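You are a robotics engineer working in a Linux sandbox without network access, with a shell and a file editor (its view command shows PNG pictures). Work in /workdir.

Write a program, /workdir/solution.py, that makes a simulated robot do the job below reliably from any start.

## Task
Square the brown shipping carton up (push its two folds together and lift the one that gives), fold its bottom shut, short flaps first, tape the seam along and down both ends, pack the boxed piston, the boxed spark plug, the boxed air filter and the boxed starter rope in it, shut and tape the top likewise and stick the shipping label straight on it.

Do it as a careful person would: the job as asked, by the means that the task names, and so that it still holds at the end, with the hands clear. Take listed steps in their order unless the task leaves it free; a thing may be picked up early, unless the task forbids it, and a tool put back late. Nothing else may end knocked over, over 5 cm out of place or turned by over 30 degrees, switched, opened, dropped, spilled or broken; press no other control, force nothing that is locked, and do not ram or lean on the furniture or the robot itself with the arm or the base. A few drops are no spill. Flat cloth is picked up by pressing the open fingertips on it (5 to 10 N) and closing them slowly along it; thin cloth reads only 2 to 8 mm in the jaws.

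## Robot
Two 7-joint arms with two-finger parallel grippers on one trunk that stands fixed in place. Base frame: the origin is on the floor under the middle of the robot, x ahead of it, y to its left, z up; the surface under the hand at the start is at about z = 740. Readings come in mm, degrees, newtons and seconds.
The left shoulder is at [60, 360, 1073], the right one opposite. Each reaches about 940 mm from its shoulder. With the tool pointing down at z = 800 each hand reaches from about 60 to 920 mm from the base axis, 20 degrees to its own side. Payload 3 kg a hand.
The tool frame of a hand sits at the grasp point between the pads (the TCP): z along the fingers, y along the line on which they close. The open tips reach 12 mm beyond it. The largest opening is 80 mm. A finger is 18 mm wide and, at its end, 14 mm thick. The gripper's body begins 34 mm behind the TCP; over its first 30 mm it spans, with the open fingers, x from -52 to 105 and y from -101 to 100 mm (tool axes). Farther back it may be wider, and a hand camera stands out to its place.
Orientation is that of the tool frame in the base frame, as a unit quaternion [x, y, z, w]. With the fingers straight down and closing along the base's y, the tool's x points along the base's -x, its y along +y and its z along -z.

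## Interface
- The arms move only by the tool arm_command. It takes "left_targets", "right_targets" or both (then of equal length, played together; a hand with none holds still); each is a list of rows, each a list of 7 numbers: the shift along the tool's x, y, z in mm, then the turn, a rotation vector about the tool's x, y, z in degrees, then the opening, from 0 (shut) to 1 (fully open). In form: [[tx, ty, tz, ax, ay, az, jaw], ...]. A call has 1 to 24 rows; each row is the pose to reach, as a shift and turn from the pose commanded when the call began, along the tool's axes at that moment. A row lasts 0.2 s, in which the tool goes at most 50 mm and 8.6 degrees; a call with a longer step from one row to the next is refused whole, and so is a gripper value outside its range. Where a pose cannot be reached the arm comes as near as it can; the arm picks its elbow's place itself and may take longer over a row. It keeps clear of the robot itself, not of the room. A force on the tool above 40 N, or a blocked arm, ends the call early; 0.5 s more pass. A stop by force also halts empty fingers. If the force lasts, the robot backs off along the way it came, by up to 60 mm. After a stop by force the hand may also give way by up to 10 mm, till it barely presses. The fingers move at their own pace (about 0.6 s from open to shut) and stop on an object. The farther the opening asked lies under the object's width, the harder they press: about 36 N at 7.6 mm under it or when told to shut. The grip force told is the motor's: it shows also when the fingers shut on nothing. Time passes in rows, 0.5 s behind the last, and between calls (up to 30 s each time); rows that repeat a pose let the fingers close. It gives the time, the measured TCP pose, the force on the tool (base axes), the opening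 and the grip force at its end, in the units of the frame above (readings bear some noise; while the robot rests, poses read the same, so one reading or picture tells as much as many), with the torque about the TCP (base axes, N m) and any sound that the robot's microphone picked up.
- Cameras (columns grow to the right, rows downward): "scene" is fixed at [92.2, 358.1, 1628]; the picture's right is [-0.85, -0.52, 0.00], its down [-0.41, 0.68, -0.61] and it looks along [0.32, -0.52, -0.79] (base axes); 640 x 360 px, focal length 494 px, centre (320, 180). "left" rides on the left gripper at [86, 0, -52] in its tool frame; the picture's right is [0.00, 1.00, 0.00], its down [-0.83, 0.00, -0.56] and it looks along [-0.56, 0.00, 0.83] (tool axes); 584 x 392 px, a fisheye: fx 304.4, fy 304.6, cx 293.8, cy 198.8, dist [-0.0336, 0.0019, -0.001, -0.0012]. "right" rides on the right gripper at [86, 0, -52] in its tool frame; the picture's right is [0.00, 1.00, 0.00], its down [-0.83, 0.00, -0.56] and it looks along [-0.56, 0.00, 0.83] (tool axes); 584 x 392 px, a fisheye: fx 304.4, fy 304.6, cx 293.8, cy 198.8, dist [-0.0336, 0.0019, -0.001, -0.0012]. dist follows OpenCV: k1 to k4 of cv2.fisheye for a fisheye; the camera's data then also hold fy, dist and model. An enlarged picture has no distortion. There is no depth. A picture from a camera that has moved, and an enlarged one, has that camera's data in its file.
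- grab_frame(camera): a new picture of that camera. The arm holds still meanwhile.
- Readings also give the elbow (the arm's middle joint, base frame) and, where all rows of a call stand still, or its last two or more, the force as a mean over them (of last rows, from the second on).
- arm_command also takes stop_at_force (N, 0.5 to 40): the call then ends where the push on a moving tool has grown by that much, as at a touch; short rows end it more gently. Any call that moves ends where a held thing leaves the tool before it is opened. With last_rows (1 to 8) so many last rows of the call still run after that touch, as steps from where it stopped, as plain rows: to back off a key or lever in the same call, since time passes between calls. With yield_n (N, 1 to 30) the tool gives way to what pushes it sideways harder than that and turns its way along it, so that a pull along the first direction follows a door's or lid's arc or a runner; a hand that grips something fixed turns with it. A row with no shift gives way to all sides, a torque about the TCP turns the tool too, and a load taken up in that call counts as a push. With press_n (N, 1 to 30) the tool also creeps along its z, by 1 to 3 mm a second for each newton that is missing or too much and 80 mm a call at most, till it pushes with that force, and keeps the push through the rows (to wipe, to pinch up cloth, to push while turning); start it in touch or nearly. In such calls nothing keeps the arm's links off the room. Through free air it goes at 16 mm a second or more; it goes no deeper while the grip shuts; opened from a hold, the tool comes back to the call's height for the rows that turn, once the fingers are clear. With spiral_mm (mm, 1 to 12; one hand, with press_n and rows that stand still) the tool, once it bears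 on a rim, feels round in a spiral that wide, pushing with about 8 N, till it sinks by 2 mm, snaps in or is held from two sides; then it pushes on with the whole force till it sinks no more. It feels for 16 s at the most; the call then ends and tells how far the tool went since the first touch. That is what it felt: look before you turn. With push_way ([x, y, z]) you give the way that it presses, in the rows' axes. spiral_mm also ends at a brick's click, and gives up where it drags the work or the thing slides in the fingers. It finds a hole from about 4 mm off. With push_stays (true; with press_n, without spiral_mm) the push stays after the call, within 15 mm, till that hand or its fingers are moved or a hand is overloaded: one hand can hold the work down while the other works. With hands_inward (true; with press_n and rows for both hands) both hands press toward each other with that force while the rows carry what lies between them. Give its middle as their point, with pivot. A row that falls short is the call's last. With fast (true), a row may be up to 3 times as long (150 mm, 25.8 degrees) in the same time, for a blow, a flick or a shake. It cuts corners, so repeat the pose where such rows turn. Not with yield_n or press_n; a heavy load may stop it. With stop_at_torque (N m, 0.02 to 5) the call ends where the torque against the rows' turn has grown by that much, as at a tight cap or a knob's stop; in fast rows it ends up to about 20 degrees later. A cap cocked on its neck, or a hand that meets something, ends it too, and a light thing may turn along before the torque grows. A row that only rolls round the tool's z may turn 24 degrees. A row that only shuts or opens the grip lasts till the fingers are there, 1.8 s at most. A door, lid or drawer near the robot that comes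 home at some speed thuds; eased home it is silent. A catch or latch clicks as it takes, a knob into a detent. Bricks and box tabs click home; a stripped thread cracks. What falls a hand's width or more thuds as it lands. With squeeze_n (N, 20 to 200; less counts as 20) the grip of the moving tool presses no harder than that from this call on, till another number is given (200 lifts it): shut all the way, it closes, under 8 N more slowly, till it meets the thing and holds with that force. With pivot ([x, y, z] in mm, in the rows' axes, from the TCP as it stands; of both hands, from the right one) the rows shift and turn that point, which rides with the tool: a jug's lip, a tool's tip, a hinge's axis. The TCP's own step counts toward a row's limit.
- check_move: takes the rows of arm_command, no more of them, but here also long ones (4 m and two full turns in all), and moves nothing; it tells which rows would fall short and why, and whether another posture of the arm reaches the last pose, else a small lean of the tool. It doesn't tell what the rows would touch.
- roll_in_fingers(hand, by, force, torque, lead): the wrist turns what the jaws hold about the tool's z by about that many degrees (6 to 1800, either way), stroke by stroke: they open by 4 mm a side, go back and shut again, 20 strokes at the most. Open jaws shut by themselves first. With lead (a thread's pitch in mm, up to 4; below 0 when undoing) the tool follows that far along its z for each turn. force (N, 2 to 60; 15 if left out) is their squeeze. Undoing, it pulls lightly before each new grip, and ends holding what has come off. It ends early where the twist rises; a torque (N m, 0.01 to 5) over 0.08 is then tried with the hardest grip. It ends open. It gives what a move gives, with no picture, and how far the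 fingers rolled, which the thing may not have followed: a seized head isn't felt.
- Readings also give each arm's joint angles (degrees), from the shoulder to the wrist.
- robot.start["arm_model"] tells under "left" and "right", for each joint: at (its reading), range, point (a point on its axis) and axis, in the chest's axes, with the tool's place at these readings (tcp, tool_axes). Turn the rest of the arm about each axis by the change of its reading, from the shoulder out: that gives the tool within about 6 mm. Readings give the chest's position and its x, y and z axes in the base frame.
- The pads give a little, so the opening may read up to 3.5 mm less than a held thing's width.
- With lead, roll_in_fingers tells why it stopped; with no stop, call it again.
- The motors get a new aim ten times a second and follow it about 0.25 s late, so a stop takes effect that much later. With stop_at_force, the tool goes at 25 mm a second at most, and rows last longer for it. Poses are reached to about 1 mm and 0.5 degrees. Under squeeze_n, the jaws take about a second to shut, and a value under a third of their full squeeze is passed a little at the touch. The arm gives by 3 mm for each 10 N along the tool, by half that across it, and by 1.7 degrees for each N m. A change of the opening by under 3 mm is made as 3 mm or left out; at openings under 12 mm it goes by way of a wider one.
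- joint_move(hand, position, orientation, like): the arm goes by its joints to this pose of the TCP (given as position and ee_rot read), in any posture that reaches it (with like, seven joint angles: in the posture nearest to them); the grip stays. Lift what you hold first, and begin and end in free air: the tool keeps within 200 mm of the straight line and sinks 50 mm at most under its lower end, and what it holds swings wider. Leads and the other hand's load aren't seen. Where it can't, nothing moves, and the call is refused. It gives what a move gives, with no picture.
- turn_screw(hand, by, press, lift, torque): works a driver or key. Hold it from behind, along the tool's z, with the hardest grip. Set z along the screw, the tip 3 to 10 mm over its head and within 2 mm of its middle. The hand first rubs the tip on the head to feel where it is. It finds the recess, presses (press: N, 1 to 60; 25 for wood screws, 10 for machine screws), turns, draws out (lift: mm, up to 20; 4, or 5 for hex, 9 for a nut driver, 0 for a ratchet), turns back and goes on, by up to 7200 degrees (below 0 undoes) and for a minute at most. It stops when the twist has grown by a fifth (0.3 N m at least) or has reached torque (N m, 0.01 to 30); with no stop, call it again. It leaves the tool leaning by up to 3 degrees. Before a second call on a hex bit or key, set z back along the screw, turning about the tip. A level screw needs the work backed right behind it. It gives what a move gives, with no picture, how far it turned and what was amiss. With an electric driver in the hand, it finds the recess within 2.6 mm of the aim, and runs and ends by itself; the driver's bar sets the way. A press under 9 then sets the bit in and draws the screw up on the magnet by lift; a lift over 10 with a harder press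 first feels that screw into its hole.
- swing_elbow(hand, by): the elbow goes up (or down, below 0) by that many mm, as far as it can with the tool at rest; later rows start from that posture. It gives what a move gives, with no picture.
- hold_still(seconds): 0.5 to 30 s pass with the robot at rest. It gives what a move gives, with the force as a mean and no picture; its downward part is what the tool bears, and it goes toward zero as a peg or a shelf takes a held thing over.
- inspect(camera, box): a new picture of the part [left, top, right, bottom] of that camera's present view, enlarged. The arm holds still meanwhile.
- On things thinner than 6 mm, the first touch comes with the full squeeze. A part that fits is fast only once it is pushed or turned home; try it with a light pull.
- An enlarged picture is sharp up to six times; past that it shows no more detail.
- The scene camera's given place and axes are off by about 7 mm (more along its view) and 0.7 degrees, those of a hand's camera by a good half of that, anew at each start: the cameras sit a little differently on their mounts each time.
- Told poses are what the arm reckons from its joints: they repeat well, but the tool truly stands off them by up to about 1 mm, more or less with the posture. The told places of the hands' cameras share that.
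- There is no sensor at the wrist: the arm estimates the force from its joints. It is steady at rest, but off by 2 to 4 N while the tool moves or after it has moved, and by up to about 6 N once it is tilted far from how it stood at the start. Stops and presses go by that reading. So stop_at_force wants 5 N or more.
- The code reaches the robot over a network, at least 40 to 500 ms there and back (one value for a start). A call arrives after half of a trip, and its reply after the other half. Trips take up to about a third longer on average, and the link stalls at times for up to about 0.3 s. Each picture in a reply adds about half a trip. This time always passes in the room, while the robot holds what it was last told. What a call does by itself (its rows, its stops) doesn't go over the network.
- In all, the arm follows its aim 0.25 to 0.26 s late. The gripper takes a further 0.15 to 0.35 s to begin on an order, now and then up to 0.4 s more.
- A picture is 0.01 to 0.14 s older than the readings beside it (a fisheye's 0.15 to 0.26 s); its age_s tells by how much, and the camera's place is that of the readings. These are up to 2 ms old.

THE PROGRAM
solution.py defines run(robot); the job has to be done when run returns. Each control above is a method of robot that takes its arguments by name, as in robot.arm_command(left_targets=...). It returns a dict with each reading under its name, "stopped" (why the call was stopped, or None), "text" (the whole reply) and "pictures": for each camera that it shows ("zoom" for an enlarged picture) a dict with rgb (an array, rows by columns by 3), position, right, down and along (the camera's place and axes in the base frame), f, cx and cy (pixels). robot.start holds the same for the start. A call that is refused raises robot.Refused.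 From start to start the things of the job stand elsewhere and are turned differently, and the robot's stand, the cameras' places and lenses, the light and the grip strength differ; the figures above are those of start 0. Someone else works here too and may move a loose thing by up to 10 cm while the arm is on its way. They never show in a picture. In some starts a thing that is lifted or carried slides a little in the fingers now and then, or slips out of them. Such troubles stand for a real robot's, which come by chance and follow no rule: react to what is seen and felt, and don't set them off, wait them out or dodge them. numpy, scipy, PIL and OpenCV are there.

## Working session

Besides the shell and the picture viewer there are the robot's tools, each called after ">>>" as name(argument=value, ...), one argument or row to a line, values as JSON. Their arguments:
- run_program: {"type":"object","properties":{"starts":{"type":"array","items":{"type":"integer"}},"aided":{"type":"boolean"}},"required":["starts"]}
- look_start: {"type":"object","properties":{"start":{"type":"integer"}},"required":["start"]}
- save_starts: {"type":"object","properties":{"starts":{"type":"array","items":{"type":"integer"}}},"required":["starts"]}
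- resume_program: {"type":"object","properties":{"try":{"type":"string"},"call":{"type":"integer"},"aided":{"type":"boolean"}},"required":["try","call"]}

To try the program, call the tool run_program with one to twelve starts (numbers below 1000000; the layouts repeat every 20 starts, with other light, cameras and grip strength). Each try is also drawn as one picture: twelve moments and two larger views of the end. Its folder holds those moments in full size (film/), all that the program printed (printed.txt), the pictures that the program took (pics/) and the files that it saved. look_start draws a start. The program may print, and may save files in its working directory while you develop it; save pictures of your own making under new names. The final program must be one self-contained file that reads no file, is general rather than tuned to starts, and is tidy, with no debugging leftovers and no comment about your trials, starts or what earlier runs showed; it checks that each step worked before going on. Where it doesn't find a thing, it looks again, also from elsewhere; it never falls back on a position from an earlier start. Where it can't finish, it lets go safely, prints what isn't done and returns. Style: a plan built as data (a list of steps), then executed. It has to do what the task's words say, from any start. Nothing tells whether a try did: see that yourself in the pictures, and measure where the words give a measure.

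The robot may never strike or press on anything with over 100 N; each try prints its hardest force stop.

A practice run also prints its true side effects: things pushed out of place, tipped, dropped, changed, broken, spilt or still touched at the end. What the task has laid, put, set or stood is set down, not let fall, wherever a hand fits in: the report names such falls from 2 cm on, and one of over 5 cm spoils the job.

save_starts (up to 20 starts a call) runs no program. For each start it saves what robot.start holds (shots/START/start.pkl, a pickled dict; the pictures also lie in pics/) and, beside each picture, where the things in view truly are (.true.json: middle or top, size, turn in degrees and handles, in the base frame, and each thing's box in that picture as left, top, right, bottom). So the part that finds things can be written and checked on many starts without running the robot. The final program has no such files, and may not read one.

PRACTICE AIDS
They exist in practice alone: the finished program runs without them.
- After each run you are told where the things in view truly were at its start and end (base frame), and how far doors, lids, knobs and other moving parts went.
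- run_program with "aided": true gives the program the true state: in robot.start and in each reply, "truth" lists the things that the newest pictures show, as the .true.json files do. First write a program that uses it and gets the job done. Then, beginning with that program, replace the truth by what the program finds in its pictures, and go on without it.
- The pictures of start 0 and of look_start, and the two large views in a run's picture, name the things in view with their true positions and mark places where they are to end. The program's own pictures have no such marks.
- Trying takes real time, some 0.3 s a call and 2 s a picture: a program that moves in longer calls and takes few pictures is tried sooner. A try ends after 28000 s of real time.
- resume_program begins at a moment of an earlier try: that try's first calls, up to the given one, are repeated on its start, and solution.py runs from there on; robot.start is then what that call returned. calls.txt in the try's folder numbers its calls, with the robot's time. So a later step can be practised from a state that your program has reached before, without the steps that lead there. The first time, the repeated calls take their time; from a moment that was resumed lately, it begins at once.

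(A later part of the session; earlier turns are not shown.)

```bash
cd /workdir; ls; ls runs | tail -20; wc -l src/*
```

```text
__pycache__
dev
pics
runs
shots
solution.py
src
src_old1
start0
tmp
070_start403
071_start403
072_start403
073_start403
074_start403
075_start403
076_start500
076_start501
076_start504
076_start507
076_start508
076_start509
076_start510
076_start511
076_start514
076_start515
077_start500
078_start9
079_start509
080_start500
  417 src/core.py
  119 src/dbg.py
   45 src/eyes_truth.py
  164 src/find.py
   16 src/mk
   56 src/plan.py
  735 src/skills.py
  300 src/view.py
 1852 total
```

```bash
cd /workdir; cat src/skills.py
```

```text
# ---------------------------------------------------------------- poses of the hands

ALOFT = 1270.0                          # the tape gun swings clear of the carton at this height
CARRY = 1060.0                          # a box carried at this height clears the standing flaps
SQUARE_YAW = 266.0                      # the flat carton's heading at which both arms squeeze best
LEG = 48.0                              # how far the tape runs down an end wall
HANDLE_END = -92.0                      # from the gun's usual grip
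LABEL_OFFSET = -43.0                    # from the seam to the label's middle
GUN_GRIP = tool_axes(vec(sin(26), 0, -cos(26)), X)      # so that the handle rests against the hand
GUN_RODS = [(vec(-105, 0, 0), vec(0, 0, 0), 16, 4), (vec(40, 5, 0), vec(170, -25, 0), 26, 5), (vec(48, 48, 0), vec(95, 48, 0), 28, 2)]
PARTS = {'tape gun': [(vec(-52, 0, 0), vec(130, 22, 28)), (vec(150, -15, 0), vec(80, 60, 52)),
                      *[(HUB, vec(a, b, 52)) for a, b in ((108, 40), (80, 80), (40, 108))]],
         'label': [(-FEEDER[2] / 2 * Z, LABEL + FEEDER[2] * Z), (vec(0, 26, -FEEDER[2] / 2), FEEDER)]}
RISING = [(2, 0, 3, 22, 12, 0), (7, 0, 3, 22, 12, 0), (12, 0, 3, 18, 12, 0), (20, 8, 3, 12, 14, 0), (30, 20, 3, 10, 18, 0),
          (45, 48, 3, 8, 24, 0), (60, 85, 14, 6, 30, 0), (75, 120, 28, 4, 38, 0), (84, 135, 34, 2, 44, 3), (90, 135, 34, 0, 46, 6)]


def way_up(side, pose):
    """Out of a wall's way: up, then on up to where the arm is at ease while the hand rights itself."""
    lean = level(-pose.R[:, 2], 0)
    righted = Rotation.align_vectors([-Z], [pose.R[:, 2]])[0].as_matrix() @ pose.R
    return [pose.by(60 * Z + 25 * lean), Pose(at_ease(side, pose.p + 90 * lean, HIGH), righted, pose.jaw)]


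def on_folds(fold, along, angle, slide, left_tilt, squeeze, right_tilt, press):
    """The hands on the two folds of the lying tube, opened to this angle and slid along from where its low fold was."""
    low, inset = fold + slide * along, squeeze / 2 - BOARD * sin(angle)
    left = on_wall(low + inset * along + (2 * TIP_X * sin(left_tilt) - .5) * Z, -along, Z, left_tilt, 36)
    high = low + (LENGTH - inset + WIDTH * cos(angle)) * along + (WIDTH * sin(angle) + BOARD - press) * Z
    right = on_wall(high, along, Z, -right_tilt, 36)
    return left, right.by(8.4 * right.R[:, 2])


def squeezing(tube):
    """How the hands raise the lying tube: their poses by its angle, and the pairs to go through, the first still off the folds."""
    angle = min(90 + tube.skew, 80)
    stages = [[np.interp(angle, *np.array(RISING).T[[0, i]]) for i in range(6)]] + [stage for stage in RISING if stage[0] > angle + 1]
    pair = partial(on_folds, level(tube.c - ((LENGTH + WIDTH * cos(angle)) / 2 + stages[0][1]) * tube.along, TABLE + BOARD), tube.along)
    return pair, [pair(*stages[0][:3], -20, *stages[0][4:])] + [pair(*stage) for stage in stages]


class Clasp(namedtuple('Clasp', 'back up lead jaw')):
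    """Both hands on the end walls: the fingers lie `back` and `up` from the walls' middle, and the hands are rolled by `lead`."""

    def poses(self, c, yaw, roll, tilt, squeeze=12):
        along = heading(yaw)
        middle = c + turn(along, -roll) @ (self.back * heading(yaw + 90) + self.up * Z)
        return [on_wall(middle + k * (LENGTH / 2 + BOARD - squeeze / 2) * along, k * along, turn(along, -roll - self.lead) @ Z, tilt, self.jaw)
                for k in (-1, 1)]


STANDING_UP, TURNING_OVER, SHIFTING = Clasp(-28, 35, 10, 14), Clasp(0, -18, 0, 36), Clasp(0, 25, 0, 36)


class Flap(namedtuple('Flap', 'hinge inward R')):
    """A point of a flap's hinge, the way it folds, and how the hand is turned that works on it."""

    @classmethod
    def of(cls, carton, index):
        k, R = (1, -1, -1, 1)[index], tool_axes(-Z, -carton.across)
        if index > 1:
            return cls(carton.c + k * WIDTH / 2 * carton.across + WALL / 2 * Z, -k * carton.across, R)
        hinge = carton.c + k * LENGTH / 2 * carton.along + 23 * heading(carton.yaw + 90 + carton.skew) + (WALL / 2 - 4) * Z
        return cls(hinge, -k * carton.along, R)

    def point(self, angle, reach, off):
        return self.hinge + reach * (Z * cos(angle) + self.inward * sin(angle)) + off * (Z * sin(angle) - self.inward * cos(angle))

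    def on_edge(self, angle, lift=0):
        edge = self.point(angle, FLAP, BOARD / 2) + BOARD / 2 * sin(angle) * Z
        return Pose(edge - 7 * self.inward * sin(angle) ** 8 + (TIP + lift) * Z, self.R, 0)

    def leading(self, angle, reach=48, off=0):
        return Pose(self.point(angle, reach, BOARD + off) - self.inward * (28 + TIP_Y * np.clip((95 - angle) / 10, 0, 1)) + TIP * Z, self.R, 56)

    def pinched(self, jaw):
        return Pose(self.hinge + self.inward * (jaw / 2 - BOARD) + (TIP - 41) * Z, self.R, jaw)


def rolling(carton, along, height, lean=0):
    """The right hand's pose for the roller's axis that far along the seam and over it; lean tips the handle ahead."""
    nose, trail = -(Z * cos(lean) + carton.along * sin(lean)), Z * sin(lean) - carton.along * cos(lean)
    axes = np.column_stack([nose, trail, np.cross(nose, trail)])
    return Pose(carton.top + along * carton.along + height * Z - axes @ ROLLER, axes @ GUN_GRIP, 0)


def gun_way(gun):
    """The right hand's way down to the gun, kept off the shoulder. An upturned gun is taken by its handle's end, so that it hangs."""
    nose = heading(gun.yaw)
    grip = Pose(gun.c + HANDLE_END * nose - 11 * Z, tool_axes(-Z, nose), 46) if gun.lean else Pose(gun.c, gun.axes @ GUN_GRIP, 46)
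    reach = level(grip.p - SHOULDER['right'], 0)
    out = unit(reach) * max(0, 440 - np.linalg.norm(reach))
    return [grip.by(out).at(ALOFT), grip.by(out + 130 * Z), grip.by(out / 3 + 70 * Z), grip.by(35 * Z), grip]


def laying_over(place):
    """The way on which the hanging gun is swung past the vertical and laid on its other side, its nose pointing ahead."""
    arc = [Pose(place + (HANDLE_END + 320 * (1 - cos(angle))) * X + 290 * sin(angle) * Z, turn(Y, -min(55, 1.2 * angle)) @ tool_axes(-Z, -X), 46)
           for angle in (90, 75, 60, 45, 30, 15, 7, 0)]
    return [Pose(at_ease('right', place, ALOFT), arc[-1].R, 46), arc[0].by(60 * Z), *arc]


def gun_route(carton):
    """The poses through which the gun passes when it tapes."""
    roller, near = partial(rolling, carton), -carton.across
    return [roller(-115, 0).by(160 * near).at(ALOFT), roller(-175, 50).by(110 * near), roller(-160, -60), roller(-130, 18), roller(-100, 12),
            roller(0, 12, 10), roller(112, 12, 10), roller(112, 12, 63), roller(135, -66, 63), roller(140, -66, 34), roller(200, 60, 25)]


def pressing(point, back, jaw):
    """The edges of both fingertips on a level face, the hand leaning toward `back`."""
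    R = tool_axes(-Z * cos(25) - back * sin(25), back)
    return Pose(point - R @ vec(TIP_X, 0, TIP), R, jaw)


def straddling(carton, angle, lift=0):
    """One finger on each long flap where they stand at this angle; the fingers follow the edges till the flaps are too flat to jam."""
    apart = np.clip(WIDTH / 2 + 8 - FLAP * sin(angle), 18, 34)
    point = carton.top + 75 * carton.along + (FLAP * cos(angle) + BOARD * (sin(angle) - 1) + lift) * Z
    return pressing(point, heading(carton.yaw - 148), 2 * apart / cos(32))


def beside_seam(carton, lift):
    return pressing(carton.top + 15 * carton.along - 64 * carton.across + lift * Z, -carton.across, 30)


def pinching(bend, forward, tilt, jaw=0, back=0):
    """The left hand on the label's end, which rises by tilt from where it bends."""
    R = tool_axes(forward * cos(tilt) - Z * sin(tilt), np.cross(forward, Z))
    tips = bend - (22 + back) * R[:, 2]
    R = turn(Z * cos(tilt) + forward * sin(tilt), 20) @ R
    return Pose(tips - TIP * R[:, 2], R, jaw)


def label_way(label):
    """The left hand's way to the end of the label that stands out from its feeder."""
    forward = heading(label.yaw + 90)
    pinch = pinching(label.c - 19 * forward, forward, 35, 56)
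    return [pinch.by(200 * Z - 25 * forward), pinch.by(-25 * forward), pinch]


def laying(carton, slope, tilt, lift=0, jaw=0, back=0):
    """The left hand on the label whose far end lies on the near long flap, while the rest of it rises at this slope."""
    far_end = carton.top + LABEL_OFFSET * carton.across + LABEL[1] / 2 * carton.along
    return pinching(far_end + LABEL[1] * 2 / 3 * (Z * sin(slope) - carton.along * cos(slope)) + lift * Z, carton.along, tilt, jaw, back)


Grip = namedtuple('Grip', 'merit pose width hang')


def grips(box, obstacles):
    """The grips across a box that clear its neighbours, rolled if need be; the box then hangs that far below the TCP."""
    for quarter, roll in product(range(4), (0, -6, 6, -12, 12, -17, 17)):
        length, width = box.size[[quarter % 2, 1 - quarter % 2]]
        toward, jaw = heading(box.yaw + 90 * quarter), width + 22
        point = box.c + np.clip(49 - length / 2, 0, length / 2 - 11) * toward
        height = max(box.size[2] - 6, 29, TIP + 5 + (jaw / 2 + TIP_Y) * abs(sin(roll)))
        pose = Pose(level(point, TABLE + height), turn(toward, roll) @ tool_axes(-Z, toward), jaw)
        room = clearance(obstacles, hand_points(pose))
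        if jaw < 84 and room > 6:
            yield Grip(min(room, 20) / 4 - abs(roll) / 4, pose, width, height - width / 2 * abs(sin(roll)))


def way_down(grip):
    """The left hand's way to a grip, from where the arm is at ease."""
    top = Pose(at_ease('left', grip.p, HIGH), tool_axes(-Z, level(grip.R[:, 0], 0)), grip.jaw)
    return [top, grip.by(120 * Z), grip.by(70 * Z), grip.by(35 * Z), grip]


def shut(poses):
    return [pose.opened(0) for pose in poses]


# ---------------------------------------------------------------- the job

class Job:
    """The steps of the job and their checks; each raises Trouble if it finds something amiss."""

    def __init__(self, robot):
        self.hands = Hands(robot)
        self.eyes = Eyes(robot, self.hands)
        self.edge = self.berth = None
        self.carton = Carton(vec(500, -180, TABLE), 280)
        self.things = {}                # what lies on the table, by name
        self.held = {}                  # for a hand that holds something: its name and the way down to where it belongs
        self.lost = {}                  # where the things belong that have slipped out of a hand
        self.stacks = {-1: 0, 1: 0}     # heights of the near and the far stack in the carton
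        self.sight = (None, None)       # the finder and the hands' state of the last look at the carton

    # ------------------------------------------------------------ small moves and looks

    def lift(self, side):
        self.hands.go(side, self.hands.aim[side].at(max(HIGH, self.hands.aim[side].p[2])), speed=35, loose=side not in self.held)

    def park(self, side):
        if max(self.hands.aim[side].gap(PARKED[side])) > 5:
            self.hands.ready(side, [PARKED[side]])

    def approach(self, pairs):
        """Brings both hands to just above the first of these pairs of poses, ready to follow them."""
        self.park('left')
        left, right = ([*way_up(side, path[0])[::-1], *path, *way_up(side, path[-1])] for side, path in zip(SIDES, zip(*pairs)))
        self.hands.ready('left', left, self.hands.ready('right', right))
        self.hands.both((left[1], right[1]), speed=35)

    def withdraw(self, *sides):
        self.hands.move(speed=30, loose=True, **{side: way_up(side, self.hands.aim[side]) for side in sides})

    def grasp(self, side, way, name, finder, width):
        """Goes down the way, sees from above the grip that the thing is still there, takes it and goes up again."""
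        hands, thing, (*descent, close, grip) = self.hands, self.things[name], way
        hands.go(side, *descent, speed=35)
        hands.trim(side)
        view = self.eyes.view(side)
        sightings = (finder([view.from_nearer(by)], thing, 20) for by in (0, 5, -5, 10, -10))
        require(any(seen and np.linalg.norm(seen.c - thing.c) < 14 and abs(wrap(seen.yaw - thing.yaw)) < 8 for seen in sightings),
                f'the {name} is no longer where it was')
        hands.go(side, close, speed=15)
        hands.go(side, grip, touch=8)
        require(hands.pose(side).p[2] < grip.p[2] + 5, f'something is in the way to the {name}')
        hands.set_jaw(side, 0, 6)
        self.held[side] = name, way
        hands.go(side, close.opened(0), speed=7)
        require(abs(hands.pose(side).jaw - width) < 6, f'the {name} is not in the hand')
        hands.go(side, *shut(descent[::-1]), speed=25)

    def put_back(self, side):
        """Sets what the hand holds down where it belongs."""
        hands, (_, way) = self.hands, self.held[side]
        pose, top = hands.aim[side], way[0].p[2]
        eased = pose._replace(p=at_ease(side, pose.p, top))
        hands.go(side, pose.toward(eased, 4)[0].at(min(pose.p[2] + 100, top)), eased, speed=25)
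        hands.ready(side, shut(way))
        hands.go(side, *shut(way[1:-1]), speed=25)
        hands.go(side, way[-1].opened(0).by(-3 * Z), touch=6)
        hands.set_jaw(side, way[-1].jaw)
        self.release(side)
        hands.go(side, way[-2], speed=12, loose=True)
        hands.go(side, *way[-3:0:-1], way[0].at(HIGH), speed=35)

    def release(self, side):
        self.held.pop(side, None)
        self.hands.arms[side].load = []

    def feel_for_loss(self, side):
        """If the fingers have shut on nothing, what they held is to be sought below them."""
        if side in self.held:
            self.hands.set_jaw(side, 0)
            pose, name = self.hands.pose(side), self.held[side][0]
            if pose.jaw < 10:
                thing = self.things[name]
                self.lost.setdefault(name, thing)
                self.things[name] = thing._replace(c=level(pose.p, thing.c[2]))
                self.release(side)

    def back_off(self, side):
        hands, pose = self.hands, self.hands.aim[side]
        if pose.p[2] < HIGH - 5:
            loose = pose if side in self.held else pose.opened(min(80, pose.jaw + 20))
            hands.go(side, *[loose] * 3, loose.by(20 * self.carton.outward(pose.p) + 10 * Z), speed=8, loose=True)
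            hands.go(side, hands.aim[side].at(max(1000, pose.p[2] + 30)), speed=15, loose=True)
            if side not in self.held:
                self.withdraw(side)

    def retire(self, side):
        (self.put_back if side in self.held else self.park)(side)

    def let_go(self):
        """Backs both hands out of whatever they were at, the empty one first, and puts back what they hold."""
        for move, side in product((self.feel_for_loss, self.back_off, self.retire), sorted(SIDES, key=self.held.__contains__)):
            try:
                move(side)
            except (Trouble, self.hands.robot.Refused) as trouble:
                print(f'The {side} hand is hindered: {trouble}.')

    def see_carton(self, finder, z=TABLE):
        if self.sight[0] is not finder or self.sight[1] is not self.hands.reply:
< truncated lines 278-476 >
...ned.by(45 * Z), speed=12, loose=True)
        hands.shift('right', 110 * Z, speed=30)

    def fold(self, z, index):
        carton = self.berthed(find_carton, z)
        flap, angle = Flap.of(carton, index), (*carton.flaps, 0)[index]
        self.carton = carton._replace(flaps=(*carton.flaps[:index], 60))
        first, last = flap.on_edge(angle) if angle < 30 else flap.leading(35), flap.pinched(40) if index < 2 else flap.on_edge(90)
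        self.hands.ready('right', [first.at(HIGH), first, flap.on_edge(80), last, last.at(HIGH)])
        if angle < 30:
            self.tip_flap(flap, angle, 80 if index < 2 else 91)
        if index < 2:
            self.crease_flap(flap)
        self.lift('right')

    def check_folded(self, z, index):
        angle = (*self.see_carton(find_carton, z).flaps, 0)[index]
        require(angle > (70 if index < 2 else 30), f'the flap stands at {angle:.0f} degrees')

    # ------------------------------------------------------------ packing

    def see_boxes(self, name):
        """Looks at this box and its neighbours; returns what is around it."""
        self.see(name, 'left', partial(find_box, name))
        for other in BOXES.keys() & self.things.keys() - {name}:
            self.things[other] = find_box(other, [self.eyes.views['left']], self.things[other], 20) or self.things[other]
        return [*self.clutter(but=name), self.carton.box]

    def draw_clear(self, name, obstacles):
        """Drags a box under the shut fingertips to where the hand has room to take it."""
        hands, box = self.hands, self.things[name]

        def merit(way):
            goal = box._replace(c=box.c + way)
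            free = min(clearance(obstacles, box.points() + k * way) for k in (.3, .6, 1))
            best = max((grip.merit for grip in grips(goal, obstacles)), default=-9)
            return best - max(0, 8 - free, self.edge + 60 - goal.c[0]) - np.linalg.norm(way) / 25

        way = max((length * heading(yaw) for length in (25, 45, 70) for yaw in range(0, 360, 30)), key=merit)
        tops = [Pose(box.c + (box.size[2] / 2 + TIP) * Z, tool_axes(-Z, heading(yaw)), 0) for yaw in range(90, 271, 15)]
        top = max(tops, key=lambda pose: min(20, *(clearance(obstacles, hand_points(pose.by(k * way))) for k in (0, 1))))
        hands.ready('left', [*way_down(top), top.by(way)])
        hands.go('left', top.by(120 * Z), top.by(20 * Z), speed=30)
        require(hands.go('left', top.by(-8 * Z), touch=6), f'the fingers missed the {name}')
        self.things[name] = box._replace(c=box.c + way)
        hands.shift('left', way - 2 * Z, speed=5)
        hands.shift('left', 25 * Z, speed=8)
        self.lift('left')

    def best_grip(self, name, obstacles, final):
        """The grip on a box with most room around the hand, most ease for the arm and least turning to the final pose."""
        options = [grip._replace(merit=grip.merit - grip.pose.gap(final)[1] / 200) for grip in grips(self.things[name], obstacles)]
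        require(options, 'there is no room for the hand')
        best = Grip(-np.inf, None, 0, 0)
        for grip in sorted(options, key=lambda grip: -grip.merit):
            if grip.merit > best.merit:
                ease = self.hands.arms['left'].best_posture(way_down(grip.pose), self.hands.joints('left'))[1]
                best = max(best, grip._replace(merit=grip.merit - max(0, 8 - ease)), key=lambda grip: grip.merit)
        return best

    def pack(self, name):
        """Sets a box on the lower of two stacks in the carton's middle, where the short flaps pass them."""
        hands, carton = self.hands, self.berthed(find_carton, UPRIGHT)
        obstacles = self.see_boxes(name)
        if not any(grips(self.things[name], obstacles)):
            self.draw_clear(name, obstacles)
            obstacles = self.see_boxes(name)
        side = min(self.stacks, key=self.stacks.get)
        floor = Pose(level(carton.c + 28 * side * carton.across, TABLE + BOARD + self.stacks[side]), tool_axes(-Z, -side * carton.across), 0)
        _, grip, width, hang = self.best_grip(name, obstacles, floor)
        way, place = way_down(grip), floor.by(hang * Z)
        hands.ready('left', way)
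        self.grasp('left', way, name, partial(find_box, name), width)
        hands.ready('left', [place.at(CARRY), place])
        hands.go('left', place.by(175 * Z), speed=20)
        hands.trim('left')
        hands.go('left', place.by(110 * Z), speed=8)
        hands.go('left', place.by(35 * Z), speed=12)
        hands.go('left', place.at(max(place.p[2] - 3, TABLE + 35)), touch=6)
        require(abs(hands.pose('left').jaw - width) < 6, f'the {name} is no longer in the hand')
        hands.set_jaw('left', width + 18)
        self.release('left')
        self.stacks[side] += self.things.pop(name).size[2]
        hands.shift('left', 30 * Z, speed=8)
        hands.go('left', hands.aim['left'].at(CARRY), speed=20)
        self.lift('left')

    def check_packed(self, name):
        """Sees the box in the carton, unless the hand has felt it come to rest there."""
        carton = self.see_carton(find_carton, UPRIGHT)
        require(name not in self.things or shows_inside(self.eyes.views['right'], carton, name), f'the {name} is not in the carton')
        self.things.pop(name, None)

    # ------------------------------------------------------------ taping

    def take_gun(self, gun, route):
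        """Takes the gun in a posture from which the arm can go on along the route."""
        hands, way = self.hands, gun_way(gun)
        require(clearance([self.carton.box, self.things['leaflet']], hand_points(way[-1])) > 5, 'there is no room to take the tape gun')
        postures = hands.arms['right'].best_posture(route, hands.joints('right'))[0]
        require(postures is not None, 'the tape gun cannot be brought there')
        hands.ready('right', [*way, *way[::-1]], like=postures[0])
        self.grasp('right', way, 'tape gun', find_gun, HANDLE_WIDTH)
        hands.arms['right'].load = [(a @ GUN_GRIP, b @ GUN_GRIP, radius, n) for a, b, radius, n in GUN_RODS]

    def return_gun(self):
        """Brings a gun that has slipped out of the hand back to its place; if it lies upturned, it is first turned over aside."""
        for _ in range(2 if 'tape gun' in self.lost else 0):
            gun, home = self.see('tape gun', 'right', find_gun), self.lost['tape gun']
            goal = home._replace(c=vec(self.edge + 150, -600, home.c[2]), yaw=0) if gun.lean else home
            way = laying_over(goal.c) if gun.lean else gun_way(goal)
            self.take_gun(gun, way)
            self.held['right'] = 'tape gun', way
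            self.put_back('right')
            self.things['tape gun'] = goal
            if not gun.lean:
                del self.lost['tape gun']
                break

    def check_gun_back(self):
        require('tape gun' not in self.lost, 'the tape gun is not in its place')

    def hold_shut(self, carton, route):
        """Brings the gun to the seam's first end and presses the long flaps down with the left hand."""
        hands, near = self.hands, -carton.across
        postures = hands.ready('right', route)
        hands.go('right', *route[1:3], speed=20)
        above, flat, aside = straddling(carton, 36, 18), straddling(carton, 90), beside_seam(carton, 0)
        hands.ready('left', [above.by(200 * near + 60 * Z), above, flat, flat, aside, aside], postures[[2, 2, 2, 4, 4, 5]])
        hands.go('left', above, speed=30)
        hands.trim('left')
        hands.go('left', *[straddling(carton, angle) for angle in range(36, 91, 3)], speed=4.5)
        require(hands.pose('left').p[2] - flat.p[2] < 10, 'the long flaps are jammed')
        hands.go('left', flat.by(-14 * Z), speed=2)
        require(-11 < hands.pose('left').p[2] - flat.p[2] < 4, 'the long flaps are not held flat')

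    def bear(self, pose, normal, force, unloaded):
        """Eases the roller onto a face till it bears on it with this force; returns the shift that took."""
        hands, arm = self.hands, pose.R @ GUN_GRIP.T @ ROLLER / 1000
        compliance, weights = .25 + 18 * np.sum(np.cross(arm, normal) ** 2), vec(1, 18)[:, None]
        wrenches = np.array([(weights * [axis, np.cross(arm, axis)]).ravel() for axis in np.eye(3)]).T
        shift = 0
        for _ in range(12):
            hands.go('right', pose.by(-shift * normal), speed=3)
            missing = force - normal @ np.linalg.lstsq(wrenches, (weights * (hands.wrench('right') - unloaded)).ravel())[0]
            if abs(missing) < force / 5:
                return -shift * normal
            shift += np.clip(missing * compliance, -3, 3)
        raise Trouble('the roller does not meet the carton')

    def roll_tape(self, carton):
        """Rolls the tape up the first end, along the seam and down the other end, and cuts it.

        On the first end the long gun prises the grip open, which bears short presses better than a steady push.
        """
        hands, roller, along = self.hands, partial(rolling, carton), carton.along
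        hands.go('right', roller(-155, -LEG), speed=10)
        hands.trim('right')
        off = self.bear(roller(-142, -LEG), -along, 3, hands.wrench('right'))
        hands.heard.clear()
        presses = [(depth, height) for height in np.linspace(-LEG, -5, 5) for depth in (-143, -131)]
        hands.go('right', *[roller(*at).by(off) for at in (*presses, (-131, 12), (-129, 19))], speed=6)
        require(hands.hears('rip'), 'the tape does not take on the carton')
        hands.go('right', roller(-114, 19), speed=4)
        off = self.bear(roller(-110, 13), Z, 9, hands.wrench('right')) + 4 * Z
        hands.go('right', roller(-100, 9).by(off), speed=4)
        require(hands.pose('right').jaw < HANDLE_WIDTH + 3, 'the roller is caught')
        hands.go('left', straddling(carton, 90, 25), beside_seam(carton, 25), beside_seam(carton, 6), speed=15, spin=6)
        hands.go('left', beside_seam(carton, -14), speed=2)
        hands.go('right', roller(-40, 9, 10).by(off), roller(112, 9, 10).by(off), speed=8)
        hands.go('right', *[roller(112, 9 - lean / 40, lean).by(off) for lean in (25, 40, 52, 63)], speed=8, spin=2.5)
        hands.go('right', *[roller(*at, 63).by(off) for at in ((124, 7), (134, 5), (143, -1), (147, -19), (143, -19))], speed=4)
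        hands.trim('right')
        unloaded = hands.wrench('right')
        off = self.bear(roller(139, -19, 63), along, 6, unloaded)
        off += self.bear(roller(139, -34, 63).by(off), along, 6, unloaded)
        hands.go('right', roller(139, -LEG, 63).by(off), speed=4)
        hands.heard.clear()
        for lean in (50, 44, 41, 38, 35, 32):
            hands.go('right', roller(128 + max(12, 26 * cos(lean) - 11 * sin(lean)), -LEG, lean).by(off), speed=3, spin=2)
            if hands.hears('snap'):
                break
        hands.go('right', roller(165, -LEG, lean), speed=5)
        hands.go('right', roller(200, 60, 25), speed=15)

    def tape(self, z):
        self.return_gun()
        carton = self.berthed(find_folded_carton, z)
        gun, route = self.see('tape gun', 'right', find_gun), gun_route(carton)
        require(not gun.lean, 'the tape gun lies upturned')
        self.take_gun(gun, route)
        self.hold_shut(carton, route)
        self.roll_tape(carton)
        self.withdraw('left')
        self.park('left')
        self.put_back('right')

    def check_taped(self, z):
        """Sees that the flaps stay shut, and that the tape runs along the seam and down both ends."""
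        carton = self.see_carton(find_shut_carton, z)
        seam = taped_share(self.eyes.views['right'], carton.top - 110 * carton.along, 220 * carton.along, carton.across)
        require(seam > .8, 'the seam is not taped')
        for side, k in (('right', 1), ('left', -1)):
            end = carton.top + k * (LENGTH / 2 + BOARD) * carton.along
            self.park(SIDES[side == 'left'])
            view = self.eyes.look(side, at_ease(side, end + k * 250 * carton.along, HIGH + 20), end)
            require(taped_share(view, end - 10 * Z, -28 * Z, carton.across) > .6, f'the tape does not run down the {side} end')

    # ------------------------------------------------------------ label

    def lay_label(self):
        """Peels the label off its feeder and lays it on the near long flap, far end first."""
        hands, carton = self.hands, self.berthed(find_shut_carton, UPRIGHT)
        label = self.see('label', 'left', find_label)
        (above, before, pinch), lay = label_way(label), partial(laying, carton)
        swivel = heading(label.yaw + (carton.yaw - 90 - label.yaw) % 360 / 2)        # the wrist has to go the long way round
        carried = shut([above, above._replace(p=at_ease('left', above.p, CARRY)),
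                        Pose(at_ease('left', (label.c + carton.c) / 2, CARRY), tool_axes(-Z, swivel), 0), lay(47, 35, 90)])
        hands.ready('left', [above, before, pinch, *carried, lay(47, 35), lay(0, 58), lay(0, 58, 120)])
        hands.go('left', before.by(40 * Z), speed=25)
        hands.trim('left')
        hands.go('left', before, pinch, speed=8)
        hands.set_jaw('left', 0, 6)
        hands.go('left', before.opened(0).by(50 * Z), speed=4, loose=True)
        hands.go('left', *carried, speed=20, spin=5, loose=True)
        hands.go('left', lay(47, 35, 10), speed=10, loose=True)
        hands.trim('left')
        hands.go('left', lay(47, 35, -1), lay(35, 41), lay(25, 47), lay(12, 54), lay(0, 58, 2.5), speed=4, loose=True)
        hands.set_jaw('left', 16)
        hands.go('left', lay(0, 58, 2.5, 16, 30), speed=3, loose=True)
        hands.go('left', lay(0, 58, 120, 16, 30), speed=20)
        self.withdraw('left')

    def label_on_carton(self):
        carton = self.see_carton(find_shut_carton, UPRIGHT)
        label = find_label([self.eyes.views['right']], Thing(carton.top + LABEL_OFFSET * carton.across, carton.yaw + 90, LABEL), 35)
        require(label, 'the label is not on the carton')
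        return label

    def press_label(self):
        hands, label = self.hands, self.label_on_carton()
        spots = [Pose(label.c + off * label.axes[:, 1] + TIP * Z, tool_axes(-Z, self.carton.along), 24) for off in (-38, 0, 38)]
        hands.ready('right', [spots[0].at(HIGH), *spots])
        for spot in spots:
            hands.go('right', spot.by(12 * Z), speed=30)
            require(hands.go('right', spot.by(-12 * Z), touch=10), 'the fingers do not meet the label')
            hands.go('right', *[hands.aim['right']] * 3, spot.by(12 * Z), speed=8)
        self.lift('right')

    def check_label(self):
        slant = wrap(self.label_on_carton().yaw - self.carton.yaw - 90)
        require(abs(slant) < 6, f'the label is {abs(slant):.0f} degrees askew')

    def clear_hands(self):
        for side in SIDES:
            self.park(side)

    def check_clear(self):
        require(all(self.hands.pose(side).p[2] > HIGH - 20 for side in SIDES), 'a hand is not clear')
```

```bash
cd /workdir; sed -n 276,478p src/skills.py
```

```text
    def see_carton(self, finder, z=TABLE):
        if self.sight[0] is not finder or self.sight[1] is not self.hands.reply:
            self.park('left')
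            self.carton = self.eyes.find('carton', 'right', finder, self.carton._replace(c=level(self.carton.c, z)), height=1300)
            self.sight = (finder, self.hands.reply)
        return self.carton

    def see(self, name, side, finder):
        self.park(SIDES[side == 'left'])
        self.things[name] = self.eyes.find(name, side, finder, self.things[name])
        return self.things[name]

    def clutter(self, but=None):
        return [part for name, thing in self.things.items() if name != but
                for part in ([thing.part(*part) for part in PARTS[name]] if name in PARTS else [thing])]

    # ------------------------------------------------------------ surveying

    def survey(self):
        """Finds the table's edge and everything on the table."""
        eyes = self.eyes
        right, left = eyes.scan('right'), eyes.scan('left')
        edge = self.edge = find_table_edge([right[2], left[2]])
        searches = [('carton', 'right', right[2:3], find_tube, Carton(vec(edge + 170, -180, TABLE), 280), 240),
                    ('tape gun', 'right', right[3:], find_gun, Thing(vec(edge + 180, -500, TABLE + 29), 0, np.zeros(3)), 150),
                    ('label', 'left', left[2:], find_label, Thing(vec(edge + 330, 170, TABLE + FEEDER[2]), 270, LABEL), 300)]
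        searches += [(name, 'left', left[::2], partial(find_box, name), Thing(vec(edge + 230, 170, TABLE), 0, size), 300)
                     for name, (size, *_) in BOXES.items()]
        searches += [('leaflet', 'right', right[:3], find_leaflet, Thing(vec(edge + 510, -220, TABLE + 133), 270, LEAFLET, -27), 240)]
        for name, side, views, finder, guess, reach in searches:
            self.park(SIDES[side == 'left'])
            self.things[name] = finder(views, guess, reach) or eyes.find(name, side, finder, guess, reach)
        self.carton = self.things.pop('carton')
        for arm in self.hands.arms.values():
            arm.obstacles = [self.things['leaflet']]

    def check_found(self):
        require(self.things.keys() == {*BOXES, *PARTS, 'leaflet'}, 'not all things are found')

    def choose_berth(self):
        """Where the carton is worked on: within easy reach, and with room for the hands at both its ends and at the gun and the label."""
        x, y, yaw = (np.interp(self.edge, (230, 330, 430), values) for values in ((452, 498, 532), (-200, -200, -180), (250, 241, 236)))
        easiest, clutter = Carton(vec(x, y, UPRIGHT), yaw), self.clutter()
        gun, label = self.lost.get('tape gun', self.things['tape gun']), self.things['label']
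        fetching = np.vstack([hand_points(gun_way(gun)[-1]), hand_points(label_way(label)[1])])

        def merit(place):
            hands = [hand_points(pose) for pose in TURNING_OVER.poses(place.c, place.yaw, 180, 118, -36)]
            room = min(clearance(clutter, np.vstack(hands)), clearance(clutter, place.box.points()) - 20, clearance([place.box], fetching))
            return min(room, 15) - np.linalg.norm(place.c - easiest.c) / 10

        self.berth = max((easiest._replace(c=easiest.c + vec(x, y, 0)) for x in (-15, 0, 15) for y in range(-45, 76, 15)), key=merit)

    # ------------------------------------------------------------ squaring

    def room_for_squaring(self, flat):
        """The nearest place for the flat carton where the hands fit beside both folds."""
        clutter = self.clutter()
        points = np.vstack([thing.points() for thing in clutter])
        points = points[points[:, 2] < TABLE + 140]
        paths = zip(*squeezing(Carton(np.zeros(3), 0, -88))[1])
        hands = np.vstack([hand_points(pose) for path in paths for a, b in zip(path, path[1:]) for pose in [a, *a.toward(b, 2)][:2]])
        hands = np.unique(hands[hands[:, 2] < TABLE + FEEDER[2] + 10].round(), axis=0)
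        untouched = min(5, flat.distances(points).min())

        def merit(goal):
            room = clearance(clutter, level(goal.c, 0) + hands @ goal.axes.T)
            way = [Thing(flat.c + k * (goal.c - flat.c), flat.yaw + k * (goal.yaw - flat.yaw), flat.size) for k in (.25, .5, .75, 1)]
            rubbing = max(untouched - min(step.distances(points).min() for step in way), self.edge + 90 - goal.c[0], 0)
            moved = np.linalg.norm(goal.c - flat.c) + 2 * abs(goal.yaw - flat.yaw)
            cramped = max(0, abs(goal.yaw - SQUARE_YAW) - (goal.c[0] - 320) / 20) + max(0, abs(goal.c[0] - 530) - 90) / 4
            return min(room, 14) + 2 * min(room, 7) - 2 * rubbing - .04 * moved - 2 * (moved > 0) - 2 * cramped

        return max((Thing(flat.c + vec(x, y, 0), yaw, flat.size) for x in range(-90, 76, 15) for y in range(-75, 76, 15)
                    for yaw in (flat.yaw, *(SQUARE_YAW + np.arange(-12, 13, 6)))), key=merit)

    def make_room(self):
        """Slides the flat carton under the fingertips to where it can be squared."""
        hands, tube = self.hands, self.see_carton(find_tube)
        flat = Thing(level(tube.c, TABLE + 5), tube.yaw, vec(LENGTH + WIDTH, WALL + 2 * FLAP, 10))
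        goal = self.room_for_squaring(flat)
        if tube.skew > -80 or np.allclose([*goal.c, goal.yaw], [*flat.c, flat.yaw]):
            return

        def pair(k, height):
            c, along = flat.c + k * (goal.c - flat.c), heading(flat.yaw + k * (goal.yaw - flat.yaw))
            return [Pose(level(c + off * along, TABLE + height + TIP), tool_axes(-Z, np.sign(off) * along), 36) for off in (-95, 135)]

        self.approach([pair(k, 10) for k in (0, .5, 1)])
        hands.both(pair(0, 40), speed=20)
        hands.both(pair(0, 16), speed=8)
        hands.both(pair(0, 5), speed=2)
        self.carton = tube._replace(c=goal.c, yaw=goal.yaw)
        hands.both(*[pair(k, 5) for k in np.linspace(.2, 1, 5)], speed=6, spin=2)
        hands.both(pair(1, 20), speed=5)
        self.withdraw(*SIDES)

    def square_up(self):
        """Squeezes the folds together, lifts the one that gives and bends the tube past square, so that it stays."""
        self.make_room()
        hands, tube = self.hands, self.see_carton(find_tube)
        along, (pair, (wide, *rising)) = tube.along, squeezing(tube)

        def leaning(*angles, press=0):
            return [pair(angle, 135, 0, 0, 46, press)[1] for angle in angles]

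        self.approach([wide, *rising])
        hands.both([pose.by(30 * Z) for pose in wide], speed=15)
        hands.both([pose.by(12 * Z) for pose in wide], speed=6)
        hands.both(wide, speed=4)
        hands.both(rising[0], speed=3)
        hands.both(rising[1], speed=2)
        self.carton = tube._replace(c=tube.c + 45 * along)
        hands.both(*rising[2:], speed=5, spin=2)
        hands.shift('left', -20 * along + 20 * Z, speed=5)
        self.withdraw('left')
        self.park('left')
        hands.go('right', *leaning(100, 110, 120, 128, press=6), speed=6)
        hands.go('right', *leaning(138, press=6), touch=10)
        hands.go('right', *leaning(125, 112, 100), speed=8)
        hands.shift('right', 25 * along + 35 * Z, speed=6)
        hands.shift('right', 40 * along + 30 * Z, speed=15)
        self.withdraw('right')

    def check_square(self):
        require(abs(self.see_carton(find_tube).skew) < 20, 'the carton does not stay square')

    # ------------------------------------------------------------ carrying the carton

    def transport(self, clasp, stages):
        """Clasps the carton by its end walls, carries it through the stages (middle, yaw, roll, hands' tilt) and lets go."""
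        hands = self.hands
        pairs = [clasp.poses(*stage) for stage in stages]
        wide, free = clasp.poses(*stages[0], -36), clasp.poses(*stages[-1], -36)
        self.approach([wide, *pairs, free])
        hands.both(wide, speed=15)
        unloaded = hands.force('left') - hands.force('right')
        hands.both(pairs[0], speed=4)
        require((unloaded - hands.force('left') + hands.force('right')) @ heading(stages[0][1]) > 10, 'the carton is not between the hands')
        try:
            hands.both(*pairs[1:-1], speed=14, spin=5)
        except Trouble:
            hands.both([hands.aim[side].at(TABLE + 35) for side in SIDES], touch=8)
            raise
        self.carton = Carton(*stages[-1][:2])
        hands.both(pairs[-1], speed=4)
        hands.both(free, speed=6)
        self.withdraw(*SIDES)

    def stand_up(self):
        """Stands the tube on its top flaps at the berth."""
        self.choose_berth()
        tube, goal, yaw = self.see_carton(find_tube), level(self.berth.c, ON_FLAPS), self.berth.yaw
        self.transport(STANDING_UP, [(tube.c + lift * Z, tube.yaw, 0, 45) for lift in (0, 70)] + [
            (goal + lift * Z, yaw, roll, tilt) for lift, roll, tilt in ((55, 25, 55), (55, 60, 70), (35, 90, 82), (10, 90, 82), (-1, 90, 82))])

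    def turn_upright(self):
        """Rolls the carton over, onto its taped bottom."""
        self.choose_berth()
        carton, goal, yaw = self.see_carton(find_shut_carton, ON_FLAPS), self.berth.c, self.berth.yaw
        if gapes(self.eyes.views['right'], carton):
            self.carton = Carton(level(carton.c, UPRIGHT), carton.yaw)
            return
        self.transport(TURNING_OVER, [(carton.c + lift * Z, carton.yaw, 0, 47) for lift in (0, 40)]
                       + [(level(goal, ON_FLAPS + 55), yaw, roll, 55 + roll / 3) for roll in range(0, 181, 30)]
                       + [(goal + lift * Z, yaw, 180, 118) for lift in (10, -1)])

    def berthed(self, finder, z):
        """The carton as it is seen, after it has been carried back if it had strayed from its berth."""
        carton, goal = self.see_carton(finder, z), self.berth._replace(c=level(self.berth.c, z))
        if np.linalg.norm(carton.c - goal.c) > 35 or abs(wrap(carton.yaw - goal.yaw)) > 9:
            self.transport(SHIFTING, [(at.c + lift * Z, at.yaw, 0, 43) for at, lift in ((carton, 0), (carton, 15), (goal, 15), (goal, 8), (goal, -1))])
            self.carton = goal._replace(flaps=carton.flaps)
        return self.see_carton(finder, z)

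    def check_standing(self, z):
        require(abs(self.carton.c[2] - z) < 5, 'the carton has not been turned')
        carton = self.see_carton(find_carton, z)
        require(gapes(self.eyes.views['right'], carton), 'the carton is not open at the top')

    # ------------------------------------------------------------ flaps

    def tip_flap(self, flap, angle, final):
        """Sets the shut fingertips on the edge of a flap that stands at this angle, and leads it inward along its arc."""
        hands, on_edge = self.hands, flap.on_edge
        hands.go('right', on_edge(angle, 25), speed=35)
        hands.trim('right')
        hands.go('right', on_edge(angle, 5), speed=8)
        require(hands.go('right', on_edge(angle, -7), touch=5) or angle > 10, 'the fingers missed the edge of a flap')
        felt = np.clip(hands.aim['right'].p[2] - on_edge(angle).p[2], -3, 3)
        hands.go('right', *[on_edge(at, felt + lift) for at, lift in ((0, -4), (5, -5), (10, -5), (20, -3.5), (30, -1)) if at >= angle], speed=5)
        hands.go('right', *[on_edge(at) for at in np.linspace(40, final, 5)], speed=8)
        hands.go('right', *[on_edge(at, 5) for at in (70, 55, 40)], on_edge(40, 45), speed=18)

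    def crease_flap(self, flap):
        """Leads a half folded short flap into the carton and pinches it against its wall, so that it springs back to level."""
        hands, first, opened = self.hands, flap.leading(35, off=8), flap.pinched(56).by(-4 * flap.inward)
        hands.go('right', first.at(hands.aim['right'].p[2]), first, speed=20)
        hands.go('right', *[flap.leading(angle) for angle in (45, 60, 75, 85, 95, 110, 125)], flap.leading(138, 50), speed=7, loose=True)
        hands.go('right', *[flap.pinched(jaw) for jaw in (40, 40, 30, 30, 23, 23, 23)], speed=6, loose=True)
        hands.go('right', *[opened] * 3, opened.by(45 * Z), speed=12, loose=True)
        hands.shift('right', 110 * Z, speed=30)
```

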